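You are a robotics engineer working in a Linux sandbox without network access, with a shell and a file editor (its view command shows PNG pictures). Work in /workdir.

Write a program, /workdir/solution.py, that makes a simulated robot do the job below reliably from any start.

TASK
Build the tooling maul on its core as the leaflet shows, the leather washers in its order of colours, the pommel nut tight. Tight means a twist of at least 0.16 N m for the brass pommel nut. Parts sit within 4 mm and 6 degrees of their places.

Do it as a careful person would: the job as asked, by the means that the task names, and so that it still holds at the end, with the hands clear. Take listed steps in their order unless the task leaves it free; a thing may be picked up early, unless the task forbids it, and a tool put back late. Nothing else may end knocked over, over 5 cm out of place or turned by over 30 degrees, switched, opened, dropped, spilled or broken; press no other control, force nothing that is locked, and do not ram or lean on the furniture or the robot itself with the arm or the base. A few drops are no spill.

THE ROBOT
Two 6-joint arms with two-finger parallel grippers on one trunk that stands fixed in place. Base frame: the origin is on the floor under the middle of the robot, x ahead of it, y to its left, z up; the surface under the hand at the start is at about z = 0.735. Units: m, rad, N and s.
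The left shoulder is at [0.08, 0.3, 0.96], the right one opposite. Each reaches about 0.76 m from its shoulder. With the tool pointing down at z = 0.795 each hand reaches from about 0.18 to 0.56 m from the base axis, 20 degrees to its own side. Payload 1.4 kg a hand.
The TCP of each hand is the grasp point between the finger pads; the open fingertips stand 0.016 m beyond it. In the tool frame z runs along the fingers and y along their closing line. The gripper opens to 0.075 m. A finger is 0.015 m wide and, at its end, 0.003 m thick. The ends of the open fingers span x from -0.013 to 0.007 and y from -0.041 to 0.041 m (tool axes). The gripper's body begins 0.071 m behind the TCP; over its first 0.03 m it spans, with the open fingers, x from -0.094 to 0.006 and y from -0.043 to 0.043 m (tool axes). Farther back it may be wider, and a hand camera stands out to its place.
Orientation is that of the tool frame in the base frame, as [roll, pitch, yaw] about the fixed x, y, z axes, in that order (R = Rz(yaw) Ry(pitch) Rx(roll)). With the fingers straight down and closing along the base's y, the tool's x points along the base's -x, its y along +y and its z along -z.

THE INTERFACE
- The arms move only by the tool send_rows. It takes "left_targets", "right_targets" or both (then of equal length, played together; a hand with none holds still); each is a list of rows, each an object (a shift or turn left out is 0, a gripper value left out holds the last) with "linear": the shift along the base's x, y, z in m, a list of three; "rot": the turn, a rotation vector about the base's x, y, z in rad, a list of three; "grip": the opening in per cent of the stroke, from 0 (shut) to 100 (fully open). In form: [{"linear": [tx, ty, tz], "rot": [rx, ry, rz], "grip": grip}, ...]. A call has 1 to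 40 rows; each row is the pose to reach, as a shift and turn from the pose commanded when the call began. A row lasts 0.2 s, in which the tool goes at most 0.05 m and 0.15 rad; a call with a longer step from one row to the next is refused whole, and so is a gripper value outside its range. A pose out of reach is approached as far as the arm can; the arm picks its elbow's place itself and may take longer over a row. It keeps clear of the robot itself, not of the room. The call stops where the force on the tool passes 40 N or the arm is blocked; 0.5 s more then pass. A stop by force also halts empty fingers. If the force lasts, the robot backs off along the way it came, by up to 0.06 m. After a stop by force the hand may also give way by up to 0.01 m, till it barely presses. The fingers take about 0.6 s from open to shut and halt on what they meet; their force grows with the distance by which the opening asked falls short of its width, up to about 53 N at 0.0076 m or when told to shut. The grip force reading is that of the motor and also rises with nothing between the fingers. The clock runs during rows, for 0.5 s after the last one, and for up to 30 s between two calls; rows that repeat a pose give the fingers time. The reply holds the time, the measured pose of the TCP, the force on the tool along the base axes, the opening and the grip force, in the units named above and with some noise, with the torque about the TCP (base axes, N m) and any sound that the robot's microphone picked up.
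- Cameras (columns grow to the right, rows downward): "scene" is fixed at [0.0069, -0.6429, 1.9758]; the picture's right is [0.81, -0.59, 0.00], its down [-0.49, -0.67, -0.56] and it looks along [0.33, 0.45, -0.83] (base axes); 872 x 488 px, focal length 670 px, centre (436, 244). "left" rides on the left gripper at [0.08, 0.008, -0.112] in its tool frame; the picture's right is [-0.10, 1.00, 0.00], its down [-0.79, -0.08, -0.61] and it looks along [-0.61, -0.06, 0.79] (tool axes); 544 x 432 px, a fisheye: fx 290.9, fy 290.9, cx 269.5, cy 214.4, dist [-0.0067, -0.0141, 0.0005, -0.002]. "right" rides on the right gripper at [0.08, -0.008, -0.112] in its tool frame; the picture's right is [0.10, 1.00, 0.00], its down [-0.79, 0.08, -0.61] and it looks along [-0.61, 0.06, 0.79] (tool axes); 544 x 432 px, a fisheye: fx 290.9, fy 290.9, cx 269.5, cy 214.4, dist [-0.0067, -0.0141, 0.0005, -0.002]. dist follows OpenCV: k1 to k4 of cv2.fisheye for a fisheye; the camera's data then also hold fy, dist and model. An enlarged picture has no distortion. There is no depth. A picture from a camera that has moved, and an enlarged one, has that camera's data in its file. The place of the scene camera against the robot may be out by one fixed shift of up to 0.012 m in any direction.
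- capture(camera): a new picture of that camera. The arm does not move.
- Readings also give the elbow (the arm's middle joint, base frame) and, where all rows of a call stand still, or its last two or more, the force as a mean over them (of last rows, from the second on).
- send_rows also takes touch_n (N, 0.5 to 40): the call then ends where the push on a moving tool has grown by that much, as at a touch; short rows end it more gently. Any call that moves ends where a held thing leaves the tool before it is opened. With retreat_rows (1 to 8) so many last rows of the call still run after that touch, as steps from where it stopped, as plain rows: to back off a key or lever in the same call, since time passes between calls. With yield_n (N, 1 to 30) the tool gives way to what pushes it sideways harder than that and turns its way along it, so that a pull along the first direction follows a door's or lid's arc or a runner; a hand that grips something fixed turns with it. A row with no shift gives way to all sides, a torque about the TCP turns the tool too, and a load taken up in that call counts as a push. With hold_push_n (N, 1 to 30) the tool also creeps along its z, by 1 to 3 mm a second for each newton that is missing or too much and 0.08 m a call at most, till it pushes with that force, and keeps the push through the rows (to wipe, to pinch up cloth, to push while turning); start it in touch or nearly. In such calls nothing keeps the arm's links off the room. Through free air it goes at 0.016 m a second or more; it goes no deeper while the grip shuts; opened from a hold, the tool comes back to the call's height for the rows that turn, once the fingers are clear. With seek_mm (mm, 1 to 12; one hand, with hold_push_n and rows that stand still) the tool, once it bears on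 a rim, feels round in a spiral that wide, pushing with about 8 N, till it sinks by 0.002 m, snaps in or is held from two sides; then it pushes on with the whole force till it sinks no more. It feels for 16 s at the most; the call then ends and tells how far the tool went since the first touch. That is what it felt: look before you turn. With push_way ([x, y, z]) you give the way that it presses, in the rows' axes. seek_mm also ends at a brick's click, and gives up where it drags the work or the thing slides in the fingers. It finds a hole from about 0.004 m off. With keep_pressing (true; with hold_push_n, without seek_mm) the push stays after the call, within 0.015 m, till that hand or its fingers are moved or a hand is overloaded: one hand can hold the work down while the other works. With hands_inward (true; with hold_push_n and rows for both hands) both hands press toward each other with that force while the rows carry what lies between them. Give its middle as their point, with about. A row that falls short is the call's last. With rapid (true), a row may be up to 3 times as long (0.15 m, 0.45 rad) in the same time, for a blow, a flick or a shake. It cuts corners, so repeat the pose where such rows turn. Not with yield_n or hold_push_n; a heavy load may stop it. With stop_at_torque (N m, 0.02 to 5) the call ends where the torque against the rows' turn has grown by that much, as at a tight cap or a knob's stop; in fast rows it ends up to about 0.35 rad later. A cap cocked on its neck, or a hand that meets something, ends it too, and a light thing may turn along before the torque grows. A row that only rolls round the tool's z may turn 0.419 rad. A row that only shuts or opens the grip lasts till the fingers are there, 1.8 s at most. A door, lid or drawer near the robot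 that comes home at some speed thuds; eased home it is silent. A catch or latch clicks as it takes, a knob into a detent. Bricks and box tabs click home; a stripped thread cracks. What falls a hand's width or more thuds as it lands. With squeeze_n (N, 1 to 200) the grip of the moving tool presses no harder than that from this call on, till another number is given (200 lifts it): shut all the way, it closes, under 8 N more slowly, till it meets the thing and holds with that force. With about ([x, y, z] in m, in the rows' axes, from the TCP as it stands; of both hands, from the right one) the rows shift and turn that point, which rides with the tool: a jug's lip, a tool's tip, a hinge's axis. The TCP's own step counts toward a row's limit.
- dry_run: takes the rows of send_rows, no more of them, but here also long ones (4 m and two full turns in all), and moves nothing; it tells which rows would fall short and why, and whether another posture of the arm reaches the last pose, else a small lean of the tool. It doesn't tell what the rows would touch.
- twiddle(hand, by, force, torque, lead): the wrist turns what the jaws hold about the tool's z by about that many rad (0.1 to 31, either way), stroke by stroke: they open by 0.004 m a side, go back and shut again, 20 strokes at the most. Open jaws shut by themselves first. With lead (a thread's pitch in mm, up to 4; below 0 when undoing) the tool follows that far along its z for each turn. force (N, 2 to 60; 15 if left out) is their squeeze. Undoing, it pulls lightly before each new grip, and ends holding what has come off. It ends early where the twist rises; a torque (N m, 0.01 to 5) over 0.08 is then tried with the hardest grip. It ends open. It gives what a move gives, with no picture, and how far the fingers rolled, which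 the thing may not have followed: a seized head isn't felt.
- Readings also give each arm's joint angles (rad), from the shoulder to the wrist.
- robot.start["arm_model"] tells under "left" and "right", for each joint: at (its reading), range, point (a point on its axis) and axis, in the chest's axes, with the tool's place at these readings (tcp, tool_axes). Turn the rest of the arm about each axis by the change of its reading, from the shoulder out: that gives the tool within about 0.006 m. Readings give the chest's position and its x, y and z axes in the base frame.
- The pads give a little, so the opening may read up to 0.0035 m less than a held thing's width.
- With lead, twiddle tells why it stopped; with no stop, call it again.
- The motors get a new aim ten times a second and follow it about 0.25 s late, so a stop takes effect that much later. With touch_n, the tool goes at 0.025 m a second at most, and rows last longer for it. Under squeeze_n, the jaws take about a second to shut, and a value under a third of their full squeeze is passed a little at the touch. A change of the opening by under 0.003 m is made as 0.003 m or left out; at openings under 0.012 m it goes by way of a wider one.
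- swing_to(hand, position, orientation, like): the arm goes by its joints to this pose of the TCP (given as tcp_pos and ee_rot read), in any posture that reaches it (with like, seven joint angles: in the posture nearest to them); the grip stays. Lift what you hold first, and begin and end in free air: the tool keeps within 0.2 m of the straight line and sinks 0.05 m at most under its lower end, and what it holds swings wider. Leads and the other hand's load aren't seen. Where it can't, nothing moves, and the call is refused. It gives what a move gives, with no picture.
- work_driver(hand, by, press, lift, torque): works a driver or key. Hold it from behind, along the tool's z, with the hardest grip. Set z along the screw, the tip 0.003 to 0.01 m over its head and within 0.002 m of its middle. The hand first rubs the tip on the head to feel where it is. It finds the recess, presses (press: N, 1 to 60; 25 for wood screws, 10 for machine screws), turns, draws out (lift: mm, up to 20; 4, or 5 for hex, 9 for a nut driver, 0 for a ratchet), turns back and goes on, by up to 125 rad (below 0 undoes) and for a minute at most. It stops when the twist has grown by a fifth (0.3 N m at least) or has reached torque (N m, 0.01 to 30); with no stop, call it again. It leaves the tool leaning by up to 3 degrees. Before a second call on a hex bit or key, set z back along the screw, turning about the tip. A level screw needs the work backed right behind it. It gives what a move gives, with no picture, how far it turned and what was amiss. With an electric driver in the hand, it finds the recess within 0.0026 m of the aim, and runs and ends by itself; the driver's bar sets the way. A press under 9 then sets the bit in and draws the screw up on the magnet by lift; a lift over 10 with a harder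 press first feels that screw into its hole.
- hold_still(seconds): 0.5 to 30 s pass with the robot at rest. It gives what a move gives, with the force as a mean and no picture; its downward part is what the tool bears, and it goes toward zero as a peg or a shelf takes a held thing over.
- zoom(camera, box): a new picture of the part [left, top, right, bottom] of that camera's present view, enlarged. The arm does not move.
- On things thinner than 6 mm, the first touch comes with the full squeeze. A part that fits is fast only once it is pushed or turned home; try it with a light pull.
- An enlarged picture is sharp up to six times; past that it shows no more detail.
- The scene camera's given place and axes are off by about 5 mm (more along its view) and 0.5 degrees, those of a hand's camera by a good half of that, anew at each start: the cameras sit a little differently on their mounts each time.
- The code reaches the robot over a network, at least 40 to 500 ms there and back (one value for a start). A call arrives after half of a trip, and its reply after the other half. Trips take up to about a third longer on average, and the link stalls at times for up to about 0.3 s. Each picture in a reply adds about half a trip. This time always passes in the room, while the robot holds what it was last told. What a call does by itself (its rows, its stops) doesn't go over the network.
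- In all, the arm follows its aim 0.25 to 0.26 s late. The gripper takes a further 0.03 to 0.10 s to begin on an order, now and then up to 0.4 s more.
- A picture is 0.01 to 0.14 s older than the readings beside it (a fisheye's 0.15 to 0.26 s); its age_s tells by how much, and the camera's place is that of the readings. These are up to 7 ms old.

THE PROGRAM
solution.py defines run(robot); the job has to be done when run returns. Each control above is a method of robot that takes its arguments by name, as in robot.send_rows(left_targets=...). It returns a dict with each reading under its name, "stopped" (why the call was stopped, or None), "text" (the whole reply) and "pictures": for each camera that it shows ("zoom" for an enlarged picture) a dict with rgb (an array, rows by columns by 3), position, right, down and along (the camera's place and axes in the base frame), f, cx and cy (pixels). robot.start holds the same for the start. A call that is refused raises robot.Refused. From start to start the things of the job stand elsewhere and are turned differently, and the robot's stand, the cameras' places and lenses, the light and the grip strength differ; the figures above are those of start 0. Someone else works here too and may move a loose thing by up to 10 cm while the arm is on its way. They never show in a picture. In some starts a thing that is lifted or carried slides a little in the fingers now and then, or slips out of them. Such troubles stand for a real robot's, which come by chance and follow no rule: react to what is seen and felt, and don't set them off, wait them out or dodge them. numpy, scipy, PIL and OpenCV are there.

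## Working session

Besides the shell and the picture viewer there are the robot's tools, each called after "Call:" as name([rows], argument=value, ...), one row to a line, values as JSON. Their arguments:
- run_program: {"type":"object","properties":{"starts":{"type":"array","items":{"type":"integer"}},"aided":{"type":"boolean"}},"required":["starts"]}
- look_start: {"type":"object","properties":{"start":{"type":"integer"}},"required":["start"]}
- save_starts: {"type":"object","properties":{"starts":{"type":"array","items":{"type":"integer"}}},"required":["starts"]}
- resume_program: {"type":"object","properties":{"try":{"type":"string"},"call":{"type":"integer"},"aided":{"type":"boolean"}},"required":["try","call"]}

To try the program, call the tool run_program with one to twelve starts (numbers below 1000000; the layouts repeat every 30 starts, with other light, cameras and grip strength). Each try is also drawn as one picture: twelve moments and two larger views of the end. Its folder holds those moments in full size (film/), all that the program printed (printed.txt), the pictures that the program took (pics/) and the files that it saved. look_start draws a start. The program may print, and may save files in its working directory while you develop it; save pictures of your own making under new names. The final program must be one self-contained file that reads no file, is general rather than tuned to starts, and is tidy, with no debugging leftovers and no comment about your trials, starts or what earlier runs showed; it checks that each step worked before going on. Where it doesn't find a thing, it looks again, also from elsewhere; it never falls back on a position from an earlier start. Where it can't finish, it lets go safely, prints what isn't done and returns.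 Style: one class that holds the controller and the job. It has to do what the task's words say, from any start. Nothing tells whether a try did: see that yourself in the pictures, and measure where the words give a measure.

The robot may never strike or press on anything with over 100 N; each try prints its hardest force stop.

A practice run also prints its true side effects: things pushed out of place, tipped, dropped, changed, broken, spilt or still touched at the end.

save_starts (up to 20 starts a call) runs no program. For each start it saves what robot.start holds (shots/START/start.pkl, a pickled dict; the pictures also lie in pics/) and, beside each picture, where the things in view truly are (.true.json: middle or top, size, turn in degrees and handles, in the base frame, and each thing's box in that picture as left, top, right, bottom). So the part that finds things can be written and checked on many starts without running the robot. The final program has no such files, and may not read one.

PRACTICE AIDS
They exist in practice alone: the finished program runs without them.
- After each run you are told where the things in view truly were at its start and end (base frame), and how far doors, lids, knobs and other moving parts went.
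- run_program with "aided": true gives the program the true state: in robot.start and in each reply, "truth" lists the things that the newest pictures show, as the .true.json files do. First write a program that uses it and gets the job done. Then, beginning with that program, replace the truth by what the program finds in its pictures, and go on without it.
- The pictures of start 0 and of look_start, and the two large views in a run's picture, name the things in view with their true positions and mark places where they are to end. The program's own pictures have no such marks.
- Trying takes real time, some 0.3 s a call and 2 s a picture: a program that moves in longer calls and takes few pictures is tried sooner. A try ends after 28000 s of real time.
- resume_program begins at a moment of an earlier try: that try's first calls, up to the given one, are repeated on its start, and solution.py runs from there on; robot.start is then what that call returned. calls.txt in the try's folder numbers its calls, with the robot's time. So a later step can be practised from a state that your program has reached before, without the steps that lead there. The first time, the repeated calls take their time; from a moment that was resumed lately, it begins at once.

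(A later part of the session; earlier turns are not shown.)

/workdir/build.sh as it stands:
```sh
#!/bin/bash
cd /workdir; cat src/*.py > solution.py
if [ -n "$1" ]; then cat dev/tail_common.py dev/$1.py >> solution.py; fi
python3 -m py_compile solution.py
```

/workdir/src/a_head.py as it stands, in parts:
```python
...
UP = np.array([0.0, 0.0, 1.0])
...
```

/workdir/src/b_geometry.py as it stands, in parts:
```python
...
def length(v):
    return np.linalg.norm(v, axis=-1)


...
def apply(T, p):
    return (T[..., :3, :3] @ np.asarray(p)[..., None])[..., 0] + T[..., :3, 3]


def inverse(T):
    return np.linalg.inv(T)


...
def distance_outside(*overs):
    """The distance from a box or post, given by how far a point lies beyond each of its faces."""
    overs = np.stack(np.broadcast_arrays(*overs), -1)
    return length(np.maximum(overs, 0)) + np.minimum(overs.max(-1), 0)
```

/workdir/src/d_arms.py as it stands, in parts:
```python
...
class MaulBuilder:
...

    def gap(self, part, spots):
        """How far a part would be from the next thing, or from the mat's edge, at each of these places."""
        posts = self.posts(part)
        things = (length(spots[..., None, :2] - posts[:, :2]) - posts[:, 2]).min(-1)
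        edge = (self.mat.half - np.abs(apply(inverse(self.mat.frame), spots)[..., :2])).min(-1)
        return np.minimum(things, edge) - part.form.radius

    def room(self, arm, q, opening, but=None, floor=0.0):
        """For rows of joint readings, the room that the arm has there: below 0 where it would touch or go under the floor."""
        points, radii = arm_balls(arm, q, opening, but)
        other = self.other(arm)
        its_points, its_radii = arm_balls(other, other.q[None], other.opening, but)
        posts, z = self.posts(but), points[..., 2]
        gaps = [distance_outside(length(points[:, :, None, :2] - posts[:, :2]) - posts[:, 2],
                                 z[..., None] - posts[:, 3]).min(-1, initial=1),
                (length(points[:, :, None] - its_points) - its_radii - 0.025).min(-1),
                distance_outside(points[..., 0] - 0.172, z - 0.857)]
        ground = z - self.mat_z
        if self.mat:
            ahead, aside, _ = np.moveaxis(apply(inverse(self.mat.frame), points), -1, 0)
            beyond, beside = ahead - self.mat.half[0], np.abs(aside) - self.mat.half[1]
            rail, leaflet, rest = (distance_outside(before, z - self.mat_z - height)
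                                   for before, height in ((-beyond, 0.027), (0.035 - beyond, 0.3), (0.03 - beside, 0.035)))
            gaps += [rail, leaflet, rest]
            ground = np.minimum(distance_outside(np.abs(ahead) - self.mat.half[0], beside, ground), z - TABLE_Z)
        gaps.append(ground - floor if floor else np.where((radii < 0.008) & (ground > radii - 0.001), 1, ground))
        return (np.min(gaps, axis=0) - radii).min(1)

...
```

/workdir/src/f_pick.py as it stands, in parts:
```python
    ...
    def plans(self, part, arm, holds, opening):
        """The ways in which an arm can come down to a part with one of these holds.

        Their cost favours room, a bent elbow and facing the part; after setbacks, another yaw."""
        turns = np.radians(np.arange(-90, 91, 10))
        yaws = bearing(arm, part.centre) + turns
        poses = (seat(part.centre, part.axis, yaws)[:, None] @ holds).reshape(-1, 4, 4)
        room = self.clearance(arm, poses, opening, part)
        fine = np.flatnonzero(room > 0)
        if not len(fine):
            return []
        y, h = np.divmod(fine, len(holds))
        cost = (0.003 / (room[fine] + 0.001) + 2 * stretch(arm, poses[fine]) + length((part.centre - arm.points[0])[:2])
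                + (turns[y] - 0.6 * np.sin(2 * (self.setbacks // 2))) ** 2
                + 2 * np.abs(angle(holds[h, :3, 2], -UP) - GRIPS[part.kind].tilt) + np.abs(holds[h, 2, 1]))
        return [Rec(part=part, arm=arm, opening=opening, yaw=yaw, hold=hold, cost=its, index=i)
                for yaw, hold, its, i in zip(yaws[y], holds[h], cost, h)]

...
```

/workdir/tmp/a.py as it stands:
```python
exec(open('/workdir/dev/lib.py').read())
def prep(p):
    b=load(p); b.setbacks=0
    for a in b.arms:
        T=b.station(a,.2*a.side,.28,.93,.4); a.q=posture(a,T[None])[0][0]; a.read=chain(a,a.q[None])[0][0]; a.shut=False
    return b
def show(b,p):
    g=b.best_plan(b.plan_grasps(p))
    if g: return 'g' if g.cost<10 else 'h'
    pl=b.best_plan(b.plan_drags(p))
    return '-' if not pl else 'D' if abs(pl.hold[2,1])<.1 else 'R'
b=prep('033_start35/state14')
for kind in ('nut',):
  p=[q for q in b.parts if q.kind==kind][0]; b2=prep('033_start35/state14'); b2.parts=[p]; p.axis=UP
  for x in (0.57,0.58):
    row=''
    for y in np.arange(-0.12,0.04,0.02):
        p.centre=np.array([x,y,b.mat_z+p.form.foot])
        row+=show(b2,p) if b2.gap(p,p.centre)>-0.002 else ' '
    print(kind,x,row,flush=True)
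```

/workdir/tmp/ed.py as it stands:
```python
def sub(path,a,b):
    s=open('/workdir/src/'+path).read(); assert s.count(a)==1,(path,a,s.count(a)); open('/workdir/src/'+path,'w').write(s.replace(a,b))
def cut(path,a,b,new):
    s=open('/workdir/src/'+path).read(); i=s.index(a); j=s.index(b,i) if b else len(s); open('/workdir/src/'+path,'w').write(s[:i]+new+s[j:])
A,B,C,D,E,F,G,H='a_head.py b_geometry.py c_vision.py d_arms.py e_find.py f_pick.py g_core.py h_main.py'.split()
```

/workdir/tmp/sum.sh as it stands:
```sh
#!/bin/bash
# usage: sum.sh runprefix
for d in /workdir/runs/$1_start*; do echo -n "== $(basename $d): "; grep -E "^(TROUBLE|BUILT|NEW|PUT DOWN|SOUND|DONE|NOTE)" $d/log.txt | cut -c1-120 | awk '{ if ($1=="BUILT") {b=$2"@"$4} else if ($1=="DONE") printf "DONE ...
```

```bash
cd /workdir && cut -c1-150 runs/035_start35/log.txt | head -24; python3 -c "
import cv2; im=cv2.imread('runs/035_start35/ids0.jpg'); cv2.imwrite('tmp/v.png',im[:192])"
```

```text
  send 744 r [ 0.3354 -0.3555  0.9311] err [1.1 0.2 1.1] [-0.3 -0.1 -0.1] F [ 2.8 -0.5  0.8] M [0.0, -0.01, 0.0] w 0.0476 t 997.4 
PICK tan [ 0.5725 -0.0506  0.7483] right [20.     45.     34.0916] 1.9501 [ 0.03    0.     -0.0005]
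  send 745 r [ 0.3346 -0.3546  0.9303] err [0.3 1.1 0.3] [-0.2  0.   0. ] F [ 0.3 -0.3  0.8] M [0.0, -0.02, 0.0] w 0.0 t 1003.5 
  send 746 r [ 0.5675 -0.1022  0.8113] err [-0.5 -3.3 -3.1] [-0.5 -0.1 -0. ] F [-4.4 -1.9  0.4] M [-0.07, 0.01, -0.03] w 0.0 t 1008.0 
fit 0 tan OK [ 0.5716 -0.0473  0.7494] 0.54 z1.5 t0.6 [0.46 0.91] True
  send 750 r [ 0.5679 -0.0635  0.774 ] err [-0.1  0.6  1.3] [-0.2 -0.1  0.3] F [ 0.4 -0.9  1. ] M [0.0, 0.02, 0.05] w 0.0 t 1012.8 
again 1 tan [ 0.5711 -0.0466  0.749 ] d [-0.5  0.6 -0.4] 0.1 tilt 0.5 0.38
  send 752 r [ 0.5677 -0.056   0.7648] err [-0.1  0.2  2.1] [ 0.2 -0.1  0.2] F [-4.2 -2.4  3.2] M [-0.03, 0.01, -0.02] w 0.0 t 1015.1 
  send 753 r [ 0.5977 -0.0512  0.7654] err [-0.1  4.9  6.2] [ 1.1 -0.1  0.4] F [-4.5 -1.8  4.1] M [0.02, 0.02, -0.01] w 0.0 t 1017.4 
  send 754 r [ 0.5967 -0.0945  0.8121] err [ 0.2  0.9 -2. ] [-0.1  0.1 -0.6] F [-1.1 -0.4 -1.8] M [0.01, -0.04, -0.07] w 0.0 t 1019.7 
again 2 tan [ 0.5999 -0.0433  0.7506] d [-1.2  3.4  2.2] 0.7 tilt 0.7 0.73
  send 756 r [ 0.3357 -0.3546  0.9303] err [1.4 1.1 0.3] [ 0.1 -0.2  0. ] F [ 4.  -0.2  0.5] M [0.06, -0.04, 0.0] w 0.0 t 1024.9 
PICK tan [ 0.5999 -0.0433  0.7506] left [-30.  45.   0.] 1.3519 
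  send 757 l [0.3344 0.3546 0.9299] err [ 0.  -1.  -0.1] [-0.1  0.1 -0.1] F [-0.2  0.3  0.1] M [0.02, 0.04, -0.04] w 0.0472 t 1026.1 
  send 758 l [ 0.5954 -0.0358  0.8305] err [-0.3  1.2  0.8] [0.1 0.4 0.7] F [-7.1  3.9  0.2] M [0.01, 0.03, 0.0] w 0.0472 t 1031.8 
fit 3 tan OK [ 0.6001 -0.0471  0.7515] 0.59 z3.7 t0.4 [0.49 0.98] True
  send 762 l [ 0.5976 -0.0393  0.7802] err [1.  1.  2.6] [ 0.4 -0.1  0.3] F [0.6 0.2 1.6] M [0.04, 0.06, 0.03] w 0.0472 t 1036.4 
  send 763 l [ 0.5964 -0.0402  0.7759] err [0.6 1.1 0.7] [ 0.5 -0.   0.3] F [-7.8  3.1  1.6] M [0.04, -0.02, -0.01] w 0.0472 t 1038.9 
again 4 tan [ 0.599  -0.0471  0.7519] d [-1.1  0.   0.4] 0.0 tilt 0.4 0.73
  send 765 l [ 0.5949 -0.0396  0.7663] err [0.2 1.7 2.7] [ 0.4 -0.1  0.2] F [-0.7  0.8  2.7] M [0.05, 0.06, 0.02] w 0.0472 t 1040.9 
again 5 tan [ 0.5985 -0.0475  0.7514] d [-0.5 -0.5 -0.5] 0.0 tilt 0.4 0.81
hold error [-1.1344  0.475   0.8838] [0.2806 0.2898 0.0007]
  send 767 l [ 0.5947 -0.0408  0.7653] err [0.  0.5 1.7] [-0.2  0.   0.1] F [ 1.6 -0.2  0.9] M [0.0, -0.02, -0.02] w 0.0328 t 1043.0 
  send 768 l [ 0.5922 -0.0411  0.8012] err [-1.8  0.7 -1.7] [ 0.2  0.4 -0.1] F [ 1.9 -0.6 -0.1] M [0.01, 0.03, -0.03] w 0.0328 t 1046.2 
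```

View /workdir/tmp/v.png

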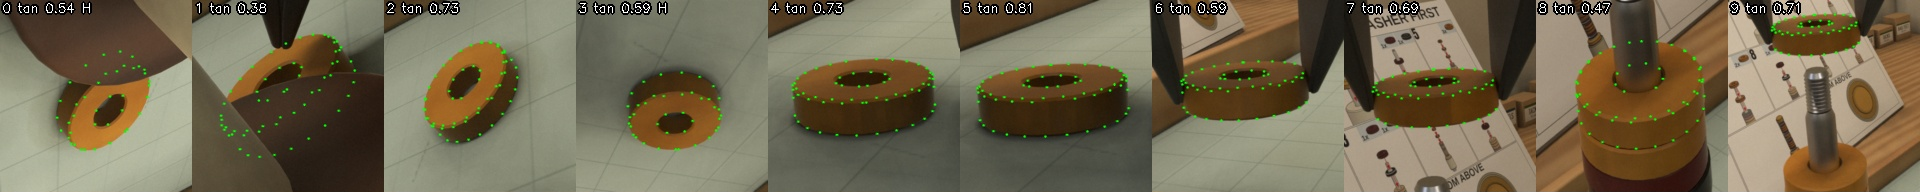

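```bash
cd /workdir && cat > tmp/e.py <<'E'
exec(open('/workdir/tmp/ed.py').read())
sub(D,"    def gap(self, part, spots):",'''    def nearest(self, points, but):
        """How far each point is from the things on the mat."""
        posts = self.posts(but)
        return distance_outside(length(points[..., None, :2] - posts[:, :2]) - posts[:, 2],
                                points[..., 2:] - posts[:, 3]).min(-1, initial=1)

    def gap(self, part, spots):''')
sub(D,'''        posts = self.posts(part)
        things = (length(spots[..., None, :2] - posts[:, :2]) - posts[:, 2]).min(-1)
        edge = (self.mat.half - np.abs(apply(inverse(self.mat.frame), spots)[..., :2])).min(-1)
        return np.minimum(things, edge) - part.form.radius''','''        edge = (self.mat.half - np.abs(apply(inverse(self.mat.frame), spots)[..., :2])).min(-1)
        return np.minimum(self.nearest(spots * [1, 1, 0], part), edge) - part.form.radius''')
sub(D,'''        posts, z = self.posts(but), points[..., 2]
        gaps = [distance_outside(length(points[:, :, None, :2] - posts[:, :2]) - posts[:, 2],
                                 z[..., None] - posts[:, 3]).min(-1, initial=1),
                (length(points[:, :, None] - its_points) - its_radii - 0.025).min(-1),''','''        z = points[..., 2]
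        gaps = [self.nearest(points, but), (length(points[:, :, None] - its_points) - its_radii - 0.025).min(-1),''')
sub(F,"Their cost favours room, a bent elbow and facing the part; after setbacks, another yaw.","Their cost favours room, a free view, a bent elbow and facing the part; after setbacks, another yaw.")
sub(F,'''        cost = (0.003 / (room[fine]''','''        sight = np.linspace((poses[fine] @ arm.mount)[:, :3, 3], part.centre + part.form.top * UP, 16)
        cost = (150 * np.maximum(0.006 - self.nearest(sight, part).min(0), 0)
                + 0.003 / (room[fine]''')
E
python3 tmp/e.py; sed -i "s/for kind in ('nut',)/for kind in ('washer',)/" tmp/a.py; python3 tmp/a.py; ./build.sh t_all
```

```text
washer 0.57 gggDDDgg
washer 0.58 ggggDDgg
```

Call:
run_program(starts=[39,40,41,42,43,44,45,54])

```text
start 39: the program ran to its end; ended at 1351 s after 852 calls; force stops 0; side effects: none; picture: runs/036_start39/film.png
truly, at the start (base frame, m): cream maul head middle [0.478, 0.303, 0.777], turned -7.0 degrees; brass guard middle [0.409, 0.101, 0.75], turned -78.0 degrees; black leather washer middle [0.643, 0.222, 0.748], turned -57.0 degrees; burgundy leather washer middle [0.44, -0.24, 0.748], turned 49.0 degrees; tan leather washer middle [0.509, -0.078, 0.748], turned -122.0 degrees; tan leather washer middle [0.556, -0.011, 0.748], turned -14.0 degrees; tan leather washer middle [0.633, 0.32, 0.748], turned -37.0 degrees; burgundy leather washer middle [0.322, -0.072, 0.747], turned 37.0 degrees; black leather washer middle [0.491, 0.155, 0.748], turned -150.0 degrees; tan leather washer middle [0.348, 0.215, 0.748], turned -2.0 degrees; tan leather washer middle [0.578, 0.081, 0.748], turned -36.0 degrees; black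 leather washer middle [0.427, -0.303, 0.748], turned -97.0 degrees; burgundy leather washer middle [0.369, -0.281, 0.748], turned 160.0 degrees; tan leather washer middle [0.34, 0.323, 0.748], turned -107.0 degrees; tan leather washer middle [0.625, -0.134, 0.748], turned 166.0 degrees; tan leather washer middle [0.512, 0.372, 0.748], turned 13.0 degrees
truly, at the end (base frame, m): cream maul head middle [0.5, 0.057, 0.801], turned -45.0 degrees; brass guard middle [0.5, 0.057, 0.84], turned -73.0 degrees; black leather washer middle [0.501, 0.057, 0.921], turned -77.0 degrees; burgundy leather washer middle [0.501, 0.057, 0.889], turned 82.0 degrees; tan leather washer middle [0.5, 0.057, 0.905], turned -113.0 degrees; tan leather washer middle [0.5, 0.057, 0.945], turned -26.0 degrees; tan leather washer middle [0.5, 0.057, 0.913], turned -65.0 degrees; burgundy leather washer middle [0.5, 0.057, 0.961], turned 82.0 degrees; black leather washer middle [0.5, 0.057, 0.897], turned -158.0 degrees; tan leather washer middle [0.5, 0.057, 0.866], turned -4.0 degrees; tan leather washer middle [0.501, 0.057, 0.953], turned 30.0 degrees; black leather washer middle [0.5, 0.057, 0.969], turned -27.0 degrees; burgundy leather washer middle [0.5, 0.057, 0.858], turned -160.0 degrees; tan leather washer middle [0.5, 0.057, 0.881], turned -159.0 degrees; tan leather washer middle [0.5, 0.057, 0.937], turned -161.0 degrees; tan leather washer middle [0.5, 0.056, 0.874], turned -22.0 degrees

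start 40: the program ran to its end; ended at 1561 s after 870 calls; force stops 0; side effects: none; picture: runs/036_start40/film.png
truly, at the start (base frame, m): cream maul head middle [0.579, 0.283, 0.777], turned 81.0 degrees; brass guard middle [0.337, -0.107, 0.75], turned 14.0 degrees; black leather washer middle [0.631, 0.154, 0.748], turned -124.0 degrees; burgundy leather washer middle [0.532, -0.407, 0.748], turned 76.0 degrees; tan leather washer middle [0.429, 0.314, 0.748], turned -120.0 degrees; tan leather washer middle [0.626, -0.244, 0.748], turned -43.0 degrees; tan leather washer middle [0.494, 0.318, 0.748], turned -3.0 degrees; burgundy leather washer middle [0.648, -0.118, 0.748], turned 8.0 degrees; black leather washer middle [0.463, 0.151, 0.748], turned -116.0 degrees; tan leather washer middle [0.473, 0.051, 0.748], turned -139.0 degrees; tan leather washer middle [0.411, -0.1, 0.748], turned 142.0 degrees; black leather washer middle [0.575, -0.31, 0.748], turned -138.0 degrees; burgundy leather washer middle [0.391, -0.239, 0.748], turned 134.0 degrees; tan leather washer middle [0.622, 0.216, 0.748], turned 112.0 degrees; tan leather washer middle [0.623, -0.02, 0.748], turned -152.0 degrees; tan leather washer middle [0.356, 0.105, 0.748], turned 29.0 degrees
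truly, at the end (base frame, m): cream maul head middle [0.5, -0.043, 0.801], turned 37.0 degrees; brass guard middle [0.5, -0.043, 0.84], turned 12.0 degrees; black leather washer middle [0.5, -0.043, 0.969], turned -148.0 degrees; burgundy leather washer middle [0.5, -0.043, 0.961], turned 144.0 degrees; tan leather washer middle [0.5, -0.043, 0.937], turned -179.0 degrees; tan leather washer middle [0.5, -0.043, 0.905], turned -17.0 degrees; tan leather washer middle [0.5, -0.043, 0.945], turned -59.0 degrees; burgundy leather washer middle [0.5, -0.043, 0.929], turned 33.0 degrees; black leather washer middle [0.5, -0.043, 0.897], turned -132.0 degrees; tan leather washer middle [0.5, -0.043, 0.881], turned -149.0 degrees; tan leather washer middle [0.5, -0.043, 0.874], turned 146.0 degrees; black leather washer middle [0.5, -0.043, 0.921], turned -104.0 degrees; burgundy leather washer middle [0.5, -0.043, 0.889], turned 156.0 degrees; tan leather washer middle [0.5, -0.043, 0.913], turned 84.0 degrees; tan leather washer middle [0.5, -0.043, 0.953], turned -147.0 degrees; tan leather washer middle [0.5, -0.043, 0.866], turned 32.0 degrees

start 41: the program ran to its end; ended at 1350 s after 882 calls; force stops 0; side effects: none; picture: runs/036_start41/film.png
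truly, at the start (base frame, m): cream maul head middle [0.49, 0.247, 0.777], turned -100.0 degrees; brass guard middle [0.475, -0.361, 0.75], turned -166.0 degrees; black leather washer middle [0.361, 0.148, 0.748], turned 55.0 degrees; burgundy leather washer middle [0.407, -0.341, 0.748], turned 41.0 degrees; tan leather washer middle [0.413, 0.266, 0.748], turned -142.0 degrees; tan leather washer middle [0.577, -0.195, 0.748], turned -19.0 degrees; tan leather washer middle [0.331, 0.247, 0.748], turned 142.0 degrees; burgundy leather washer middle [0.388, -0.426, 0.748], turned 22.0 degrees; black leather washer middle [0.339, -0.027, 0.748], turned 57.0 degrees; tan leather washer middle [0.592, -0.077, 0.748], turned 135.0 degrees; tan leather washer middle [0.583, 0.183, 0.748], turned 150.0 degrees; black leather washer middle [0.533, -0.121, 0.748], turned -25.0 degrees; burgundy leather washer middle [0.588, -0.269, 0.748], turned -23.0 degrees; tan leather washer middle [0.264, -0.107, 0.744], turned 114.0 degrees; tan leather washer middle [0.439, 0.007, 0.748], turned -21.0 degrees; tan leather washer middle [0.421, 0.109, 0.748], turned 53.0 degrees
truly, at the end (base frame, m): cream maul head middle [0.451, -0.093, 0.801], turned -160.0 degrees; brass guard middle [0.451, -0.093, 0.84], turned -134.0 degrees; black leather washer middle [0.45, -0.093, 0.85], turned 69.0 degrees; burgundy leather washer middle [0.45, -0.093, 0.858], turned 77.0 degrees; tan leather washer middle [0.451, -0.093, 0.945], turned 157.0 degrees; tan leather washer middle [0.45, -0.093, 0.874], turned 10.0 degrees; tan leather washer middle [0.451, -0.093, 0.913], turned 97.0 degrees; burgundy leather washer middle [0.451, -0.093, 0.889], turned 72.0 degrees; black leather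 washer middle [0.451, -0.093, 0.897], turned 51.0 degrees; tan leather washer middle [0.451, -0.093, 0.937], turned 114.0 degrees; tan leather washer middle [0.45, -0.093, 0.881], turned 115.0 degrees; black leather washer middle [0.45, -0.093, 0.969], turned -25.0 degrees; burgundy leather washer middle [0.45, -0.093, 0.929], turned 8.0 degrees; tan leather washer middle [0.451, -0.093, 0.953], turned 175.0 degrees; tan leather washer middle [0.45, -0.093, 0.905], turned -8.0 degrees; tan leather washer middle [0.45, -0.092, 0.866], turned 36.0 degrees

start 42: the program ran to its end; ended at 1399 s after 880 calls; force stops 0; side effects: none; picture: runs/036_start42/film.png
truly, at the start (base frame, m): cream maul head middle [0.489, -0.227, 0.777], turned -85.0 degrees; brass guard middle [0.633, -0.183, 0.75], turned -73.0 degrees; black leather washer middle [0.566, 0.009, 0.748], turned 49.0 degrees; burgundy leather washer middle [0.405, -0.397, 0.748], turned 77.0 degrees; tan leather washer middle [0.425, -0.144, 0.748], turned -116.0 degrees; tan leather washer middle [0.615, -0.116, 0.748], turned -177.0 degrees; tan leather washer middle [0.33, 0.045, 0.748], turned -138.0 degrees; burgundy leather washer middle [0.476, -0.346, 0.748], turned -82.0 degrees; black leather washer middle [0.32, 0.126, 0.746], turned 84.0 degrees; tan leather washer middle [0.475, 0.225, 0.748], turned -132.0 degrees; tan leather washer middle [0.483, 0.316, 0.748], turned -96.0 degrees; black leather washer middle [0.349, -0.284, 0.748], turned 95.0 degrees; burgundy leather washer middle [0.425, -0.251, 0.748], turned 173.0 degrees; tan leather washer middle [0.648, 0.039, 0.748], turned 38.0 degrees; tan leather washer middle [0.633, -0.269, 0.748], turned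 -24.0 degrees; tan leather washer middle [0.635, 0.193, 0.748], turned -148.0 degrees
truly, at the end (base frame, m): cream maul head middle [0.5, -0.043, 0.801], turned -64.0 degrees; brass guard middle [0.5, -0.043, 0.84], turned -55.0 degrees; black leather washer middle [0.5, -0.043, 0.969], turned 83.0 degrees; burgundy leather washer middle [0.5, -0.043, 0.961], turned 133.0 degrees; tan leather washer middle [0.5, -0.043, 0.874], turned -109.0 degrees; tan leather washer middle [0.5, -0.043, 0.913], turned -166.0 degrees; tan leather washer middle [0.5, -0.043, 0.866], turned -133.0 degrees; burgundy leather washer middle [0.5, -0.043, 0.929], turned -44.0 degrees; black leather washer middle [0.5, -0.043, 0.921], turned 38.0 degrees; tan leather washer middle [0.5, -0.043, 0.881], turned -159.0 degrees; tan leather washer middle [0.5, -0.043, 0.953], turned -148.0 degrees; black leather washer middle [0.5, -0.043, 0.897], turned 98.0 degrees; burgundy leather washer middle [0.5, -0.043, 0.858], turned -165.0 degrees; tan leather washer middle [0.5, -0.043, 0.945], turned 15.0 degrees; tan leather washer middle [0.5, -0.043, 0.905], turned 5.0 degrees; tan leather washer middle [0.5, -0.043, 0.937], turned -175.0 degrees

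start 43: the program ran to its end; ended at 1360 s after 851 calls; force stops 0; side effects: none; picture: runs/036_start43/film.png
truly, at the start (base frame, m): cream maul head middle [0.603, -0.042, 0.777], turned -134.0 degrees; brass guard middle [0.603, -0.339, 0.75], turned 50.0 degrees; black leather washer middle [0.413, -0.048, 0.748], turned -126.0 degrees; burgundy leather washer middle [0.379, -0.278, 0.748], turned -153.0 degrees; tan leather washer middle [0.457, 0.082, 0.748], turned -71.0 degrees; tan leather washer middle [0.56, 0.196, 0.748], turned 142.0 degrees; tan leather washer middle [0.491, -0.062, 0.748], turned 174.0 degrees; burgundy leather washer middle [0.522, -0.226, 0.748], turned -42.0 degrees; black leather washer middle [0.516, 0.109, 0.748], turned -95.0 degrees; tan leather washer middle [0.632, 0.319, 0.748], turned 39.0 degrees; tan leather washer middle [0.514, 0.349, 0.748], turned 37.0 degrees; black leather washer middle [0.438, -0.173, 0.748], turned -2.0 degrees; burgundy leather washer middle [0.497, -0.337, 0.748], turned -116.0 degrees; tan leather washer middle [0.46, 0.254, 0.748], turned 12.0 degrees; tan leather washer middle [0.358, 0.099, 0.748], turned 81.0 degrees; tan leather washer middle [0.638, 0.13, 0.748], turned -97.0 degrees
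truly, at the end (base frame, m): cream maul head middle [0.5, 0.007, 0.801], turned -123.0 degrees; brass guard middle [0.501, 0.007, 0.84], turned 111.0 degrees; black leather washer middle [0.5, 0.006, 0.897], turned -119.0 degrees; burgundy leather washer middle [0.5, 0.006, 0.858], turned -100.0 degrees; tan leather washer middle [0.5, 0.007, 0.881], turned -74.0 degrees; tan leather washer middle [0.5, 0.007, 0.913], turned 126.0 degrees; tan leather washer middle [0.5, 0.007, 0.953], turned 147.0 degrees; burgundy leather washer middle [0.5, 0.007, 0.889], turned -16.0 degrees; black leather washer middle [0.5, 0.007, 0.921], turned -99.0 degrees; tan leather washer middle [0.5, 0.007, 0.937], turned 4.0 degrees; tan leather washer middle [0.5, 0.007, 0.905], turned -9.0 degrees; black leather washer middle [0.501, 0.007, 0.85], turned 21.0 degrees; burgundy leather washer middle [0.5, 0.007, 0.929], turned -65.0 degrees; tan leather washer middle [0.5, 0.007, 0.874], turned -9.0 degrees; tan leather washer middle [0.5, 0.007, 0.866], turned 81.0 degrees; tan leather washer middle [0.5, 0.007, 0.945], turned -112.0 degrees

start 44: the program ran to its end; ended at 1517 s after 891 calls; force stops 0; side effects: none; picture: runs/036_start44/film.png
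truly, at the start (base frame, m): cream maul head middle [0.638, 0.081, 0.777], turned 10.0 degrees; brass guard middle [0.377, 0.043, 0.75], turned 71.0 degrees; black leather washer middle [0.358, 0.378, 0.748], turned -80.0 degrees; burgundy leather washer middle [0.387, -0.231, 0.748], turned -126.0 degrees; tan leather washer middle [0.507, 0.464, 0.748], turned 174.0 degrees; tan leather washer middle [0.636, 0.006, 0.748], turned 151.0 degrees; tan leather washer middle [0.489, 0.187, 0.748], turned 18.0 degrees; burgundy leather washer middle [0.33, -0.153, 0.748], turned -159.0 degrees; black leather washer middle [0.404, 0.114, 0.748], turned -109.0 degrees; tan leather washer middle [0.327, 0.294, 0.748], turned 167.0 degrees; tan leather washer middle [0.434, 0.456, 0.748], turned -177.0 degrees; black leather washer middle [0.395, -0.159, 0.748], turned 15.0 degrees; burgundy leather washer middle [0.421, -0.028, 0.748], turned -15.0 degrees; tan leather washer middle [0.598, 0.158, 0.748], turned 9.0 degrees; tan leather washer middle [0.336, 0.128, 0.748], turned -11.0 degrees; tan leather washer middle [0.624, 0.326, 0.748], turned -110.0 degrees
truly, at the end (base frame, m): cream maul head middle [0.5, 0.107, 0.801], turned 17.0 degrees; brass guard middle [0.5, 0.107, 0.84], turned 82.0 degrees; black leather washer middle [0.5, 0.107, 0.85], turned -119.0 degrees; burgundy leather washer middle [0.5, 0.107, 0.929], turned -85.0 degrees; tan leather washer middle [0.5, 0.107, 0.905], turned 120.0 degrees; tan leather washer middle [0.5, 0.107, 0.953], turned 153.0 degrees; tan leather washer middle [0.5, 0.107, 0.937], turned 29.0 degrees; burgundy leather washer middle [0.5, 0.107, 0.889], turned -142.0 degrees; black leather washer middle [0.5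, 0.107, 0.897], turned -105.0 degrees; tan leather washer middle [0.501, 0.107, 0.913], turned 180.0 degrees; tan leather washer middle [0.5, 0.107, 0.874], turned 138.0 degrees; black leather washer middle [0.5, 0.107, 0.921], turned 21.0 degrees; burgundy leather washer middle [0.5, 0.107, 0.858], turned 0.0 degrees; tan leather washer middle [0.5, 0.107, 0.945], turned 0.0 degrees; tan leather washer middle [0.5, 0.107, 0.866], turned 0.0 degrees; tan leather washer middle [0.5, 0.107, 0.881], turned -137.0 degrees

start 45: the program ran to its end; ended at 1538 s after 900 calls; force stops 0; side effects: none; picture: runs/036_start45/film.png
truly, at the start (base frame, m): cream maul head middle [0.512, 0.223, 0.777], turned -172.0 degrees; brass guard middle [0.379, -0.231, 0.75], turned -87.0 degrees; black leather washer middle [0.445, 0.29, 0.748], turned 132.0 degrees; burgundy leather washer middle [0.525, -0.265, 0.748], turned -109.0 degrees; tan leather washer middle [0.379, 0.298, 0.748], turned -96.0 degrees; tan leather washer middle [0.684, -0.172, 0.748], turned 94.0 degrees; tan leather washer middle [0.394, 0.155, 0.748], turned 60.0 degrees; burgundy leather washer middle [0.363, -0.105, 0.744], turned 5.0 degrees; black leather washer middle [0.521, -0.097, 0.748], turned 26.0 degrees; tan leather washer middle [0.469, 0.034, 0.748], turned -178.0 degrees; tan leather washer middle [0.406, 0.074, 0.748], turned 92.0 degrees; black leather washer middle [0.581, -0.344, 0.748], turned -34.0 degrees; burgundy leather washer middle [0.483, -0.17, 0.748], turned -65.0 degrees; tan leather washer middle [0.634, 0.349, 0.748], turned 50.0 degrees; tan leather washer middle [0.67, -0.305, 0.748], turned 92.0 degrees; tan leather washer middle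 [0.508, 0.344, 0.748], turned -5.0 degrees
truly, at the end (base frame, m): cream maul head middle [0.55, 0.007, 0.801], turned 168.0 degrees; brass guard middle [0.55, 0.006, 0.84], turned -67.0 degrees; black leather washer middle [0.55, 0.007, 0.897], turned 102.0 degrees; burgundy leather washer middle [0.55, 0.007, 0.889], turned -79.0 degrees; tan leather washer middle [0.551, 0.006, 0.866], turned -126.0 degrees; tan leather washer middle [0.55, 0.007, 0.913], turned 114.0 degrees; tan leather washer middle [0.55, 0.007, 0.881], turned 53.0 degrees; burgundy leather washer middle [0.55, 0.006, 0.929], turned -34.0 degrees; black leather washer middle [0.55, 0.007, 0.85], turned 35.0 degrees; tan leather washer middle [0.55, 0.006, 0.945], turned -168.0 degrees; tan leather washer middle [0.551, 0.007, 0.874], turned 78.0 degrees; black leather washer middle [0.55, 0.007, 0.921], turned 24.0 degrees; burgundy leather washer middle [0.55, 0.007, 0.858], turned -59.0 degrees; tan leather washer middle [0.55, 0.006, 0.953], turned 14.0 degrees; tan leather washer middle [0.55, 0.007, 0.905], turned 125.0 degrees; tan leather washer middle [0.55, 0.006, 0.937], turned -40.0 degrees

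start 54: the program ran to its end; ended at 204 s after 317 calls; force stops 0; side effects: none; picture: runs/036_start54/film.png
truly, at the start (base frame, m): cream maul head middle [0.461, 0.167, 0.777], turned 61.0 degrees; brass guard middle [0.504, 0.057, 0.75], turned -45.0 degrees; black leather washer middle [0.551, 0.285, 0.748], turned -6.0 degrees; burgundy leather washer middle [0.346, 0.015, 0.748], turned 73.0 degrees; tan leather washer middle [0.576, 0.019, 0.748], turned 61.0 degrees; tan leather washer middle [0.359, -0.31, 0.748], turned -124.0 degrees; tan leather washer middle [0.491, 0.257, 0.745], turned 99.0 degrees; burgundy leather washer middle [0.349, -0.199, 0.748], turned -39.0 degrees; black leather washer middle [0.608, -0.061, 0.748], turned -135.0 degrees; tan leather washer middle [0.761, 0.164, 0.748], turned -16.0 degrees; tan leather washer middle [0.715, 0.025, 0.748], turned 89.0 degrees; black leather washer middle [0.26, -0.295, 0.748], turned 26.0 degrees; burgundy leather washer middle [0.349, -0.105, 0.748], turned -157.0 degrees; tan leather washer middle [0.551, 0.162, 0.748], turned -149.0 degrees; tan leather washer middle [0.181, -0.054, 0.745], turned 75.0 degrees; tan leather washer middle [0.689, 0.234, 0.748], turned 168.0 degrees
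truly, at the end (base frame, m): cream maul head middle [0.461, 0.167, 0.777], turned 61.0 degrees; brass guard middle [0.504, 0.057, 0.75], turned -45.0 degrees; black leather washer middle [0.551, 0.285, 0.748], turned -6.0 degrees; burgundy leather washer middle [0.346, 0.015, 0.748], turned 73.0 degrees; tan leather washer middle [0.576, 0.019, 0.748], turned 61.0 degrees; tan leather washer middle [0.359, -0.31, 0.748], turned -124.0 degrees; tan leather washer middle [0.491, 0.257, 0.745], turned 99.0 degrees; burgundy leather washer middle [0.349, -0.199, 0.748], turned -39.0 degrees; black leather washer middle [0.608, -0.061, 0.748], turned -135.0 degrees; tan leather washer middle [0.761, 0.164, 0.748], turned -16.0 degrees; tan leather washer middle [0.715, 0.025, 0.748], turned 89.0 degrees; black leather washer middle [0.26, -0.295, 0.748], turned 26.0 degrees; burgundy leather washer middle [0.349, -0.105, 0.748], turned -157.0 degrees; tan leather washer middle [0.551, 0.162, 0.748], turned -149.0 degrees; tan leather washer middle [0.181, -0.054, 0.745], turned 75.0 degrees; tan leather washer middle [0.689, 0.234, 0.748], turned 168.0 degrees
FAILED 0 <run_path>.Trouble: found no free way for the right arm
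```

```bash
cd /workdir; tmp/sum.sh 036; grep -E "^(calib|part|TROUB|PICK|SAVED)" runs/036_start54/log.txt | cut -c1-210 | tail -34; tail -22 runs/036_start54/log.txt | grep -v "^ *[~^]" | cut -c1-150 | tail -12
```

```text
== 036_start39: DONE@852 last 19@851
== 036_start40: DONE@870 last 19@869
== 036_start41: DONE@882 last 19@881
== 036_start42: 
  [after 18@729] NOTE pull 0.0017 DONE@880 last 19@879
== 036_start43: DONE@851 last 19@850
== 036_start44: 
  [after ] TROUBLE the right arm was stopped: stopped in row 7 (right hand): the held thing left the tool; the commanded pose is no 
  [after ] NEW head [0.6359 0.0791 0.7747] DONE@891 last 19@890
== 036_start45: DONE@900 last 19@899
== 036_start54: 
  [after ] TROUBLE found no free way for the right arm 
  [after ] TROUBLE found no free way for the right arm 
  [after ] TROUBLE found no free way for the right arm 
  [after ] TROUBLE found no free way for the right arm 
  [after ] TROUBLE found no free way for the right arm 
  [after ] TROUBLE found no free way for the right arm 
  [after ] TROUBLE found no free way for the right arm 
  [after ] TROUBLE found no free way for the right arm  last 
calib [-0.   0.   0.1  3.2  5.7 42.  -0.   0.  -0.8] [ 0.   0.   0.   0.4  0.1 -0.4 -0.   0.  -0.1] 0.7441 19 [ 0.4646 -0.0316  0.7544] (array([ 0.4001, -0.0931]), array([0.2757, 0.1696])) cpu 8.4
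calib [-0.  -0.7  0.2  2.3 -1.5 -2.5  1.6 -0.6  1.4] [ 0.1 -0.9  0.1  1.3  0.2 -0.  -1.6  0.6  1.6] 0.7437 16 [ 0.4631 -0.0302  0.7541] (array([ 0.462, -0.032]), array([0.3636, 0.1728])) cpu 18.0
calib [-0.1 -0.4  2.   0.4 -1.4 -2.4  1.4 -0.8  1.3] [ 0.1 -0.6  1.6 -0.5  0.2 -0.1 -1.4  0.8  1.1] 0.7437 17 [ 0.4642 -0.0315  0.7542] (array([ 0.4627, -0.0315]), array([0.1728, 0.3637])) cpu 26.9
calib [-0.1 -0.4  1.9  0.4 -1.5 -2.5  1.8 -0.7  1.2] [ 0.  -0.6  1.6 -0.5  0.2 -0.1 -1.8  0.7  1.2] 0.7437 17 [ 0.464  -0.0302  0.7544] (array([ 0.4641, -0.0299]), array([0.3658, 0.1725])) cpu 31.6
calib [-0.  -0.4  1.5  0.9 -1.4 -2.5  1.7 -0.6  1.2] [ 0.1 -0.5  1.1 -0.   0.2 -0.1 -1.7  0.6  1. ] 0.7438 18 [ 0.4637 -0.0305  0.7545] (array([ 0.4626, -0.0306]), array([0.3671, 0.1726])) cpu 40.3
calib [-0.  -0.6  2.   0.6 -1.5 -2.5  1.4 -0.5  1.5] [ 0.1 -0.5  1.   0.   0.2 -0.1 -1.4  0.5  0.8] 0.7438 18 [ 0.4638 -0.0303  0.7545] (array([ 0.4623, -0.0303]), array([0.1728, 0.3679])) cpu 50.2
SAVED at call 217
part guard [0.5051 0.0566 0.7494] 0 0.838
part tan [ 0.1817 -0.0539  0.7475] 22 0.8328
part tan [0.4924 0.2571 0.7448] 20 0.8305
part burgundy [ 0.3495 -0.1042  0.748 ] 0 0.829
part tan [ 0.358  -0.31    0.7471] 0 0.8271
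part burgundy [ 0.458  -0.2183  0.7473] 0 0.8162
part nut [ 0.4968 -0.1329  0.7568] 0 0.7948
part head [0.4627 0.1665 0.7768] 0 0.783
part tan [0.5516 0.1611 0.7486] 0 0.7813
part burgundy [0.3458 0.0155 0.7485] 0 0.7757
part burgundy [ 0.348  -0.1984  0.7476] 0 0.7633
part black [ 0.608  -0.0607  0.7469] 0 0.755
part black [0.5526 0.2847 0.7478] 0 0.7457
part black [0.3293 0.09   0.7466] 26 0.7287
part tan [0.5764 0.0185 0.7475] 0 0.7272
part tan [0.6901 0.2336 0.7473] 0 0.6942
part tan [0.7617 0.1629 0.7469] 0 0.6848
part tan [0.7145 0.0238 0.7471] 0 0.6495
TROUBLE found no free way for the right arm
TROUBLE found no free way for the right arm
TROUBLE found no free way for the right arm
TROUBLE found no free way for the right arm
TROUBLE found no free way for the right arm
TROUBLE found no free way for the right arm
TROUBLE found no free way for the right arm
TROUBLE found no free way for the right arm
  File "solution.py", line 1395, in build
    self.advance()
  File "solution.py", line 1386, in advance
    arm = self.fetch(LEAFLET[len(self.built)])
  File "solution.py", line 1152, in fetch
    self.park_both()
  File "solution.py", line 752, in park_both
    self.travel(arm, goal)
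  File "solution.py", line 745, in travel
    raise Trouble(f"found no free way for the {arm.name} arm")
<run_path>.Trouble: found no free way for the right arm
```

View /workdir/runs/036_start54/film.png

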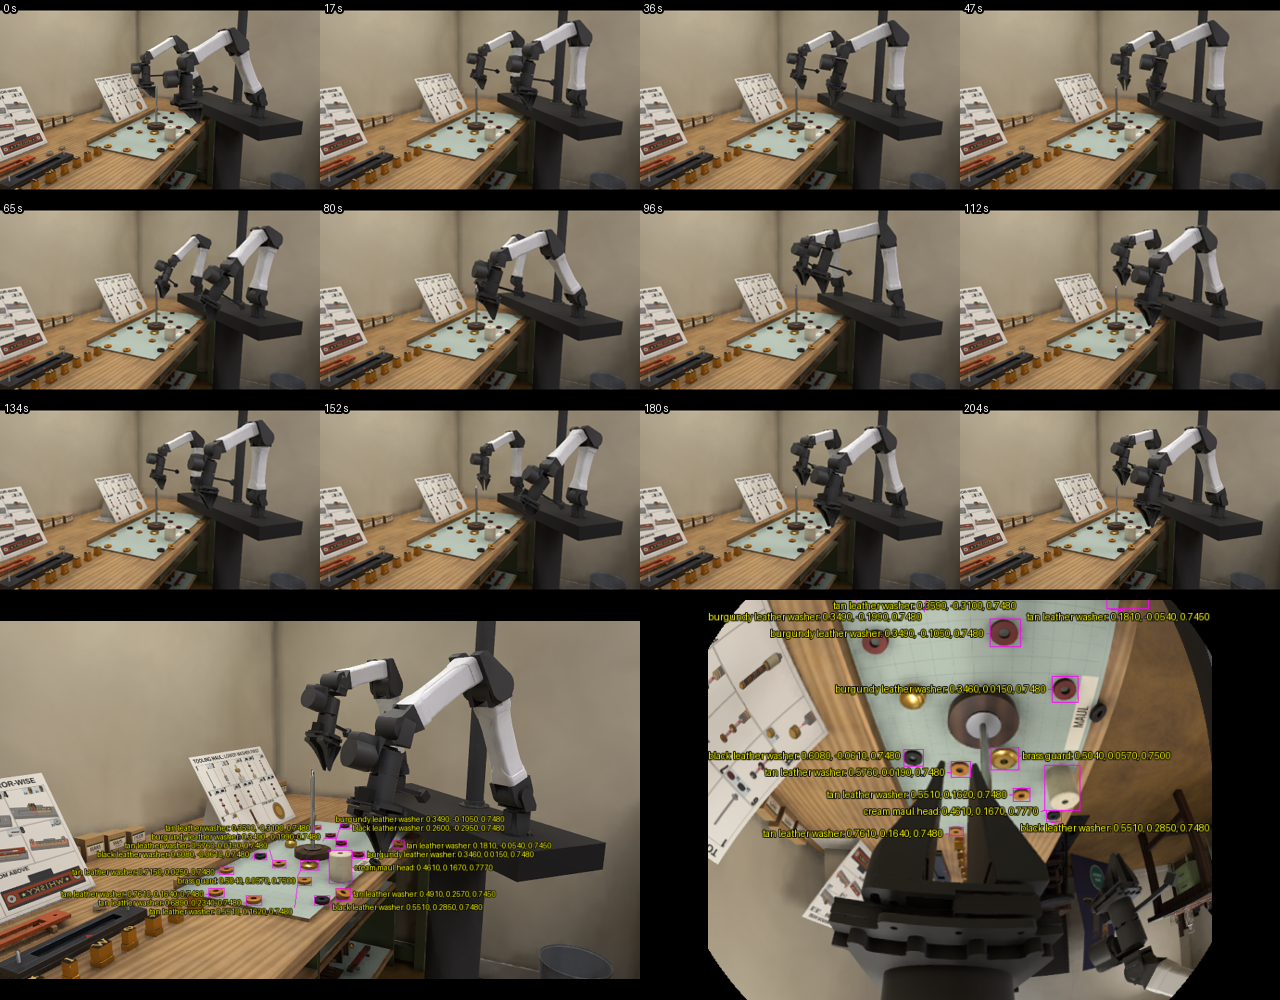

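```bash
cd /workdir && ls runs/036_start54/pics | grep -v zoom | grep png | tr '\n' ' '; python3 - <<'E'
import cv2,glob,numpy as np
fs=[f for f in sorted(glob.glob('runs/036_start54/pics/*.png')) if 'zoom' not in f and 'scene' not in f][2:10]
ims=[cv2.resize(cv2.imread(f),None,fx=.85,fy=.85) for f in fs]
for i,f in zip(ims,fs): cv2.putText(i,f[-14:],(5,15),0,.5,(255,255,255))
cv2.imwrite('tmp/v.png',np.vstack([np.hstack(ims[:4]),np.hstack(ims[4:8])]))
E
```

```text
000_left.png 000_right.png 000_scene.png 011_left.png 030_right.png 051_left.png 073_right.png 093_left.png 114_right.png 135_left.png 156_left.png 176_right.png 198_left.png 220_right.png 241_left.png 248_right.png 256_left.png 266_right.png 277_left.png 288_right.png 299_left.png 308_left.png 311_right.png 322_left.png 
```

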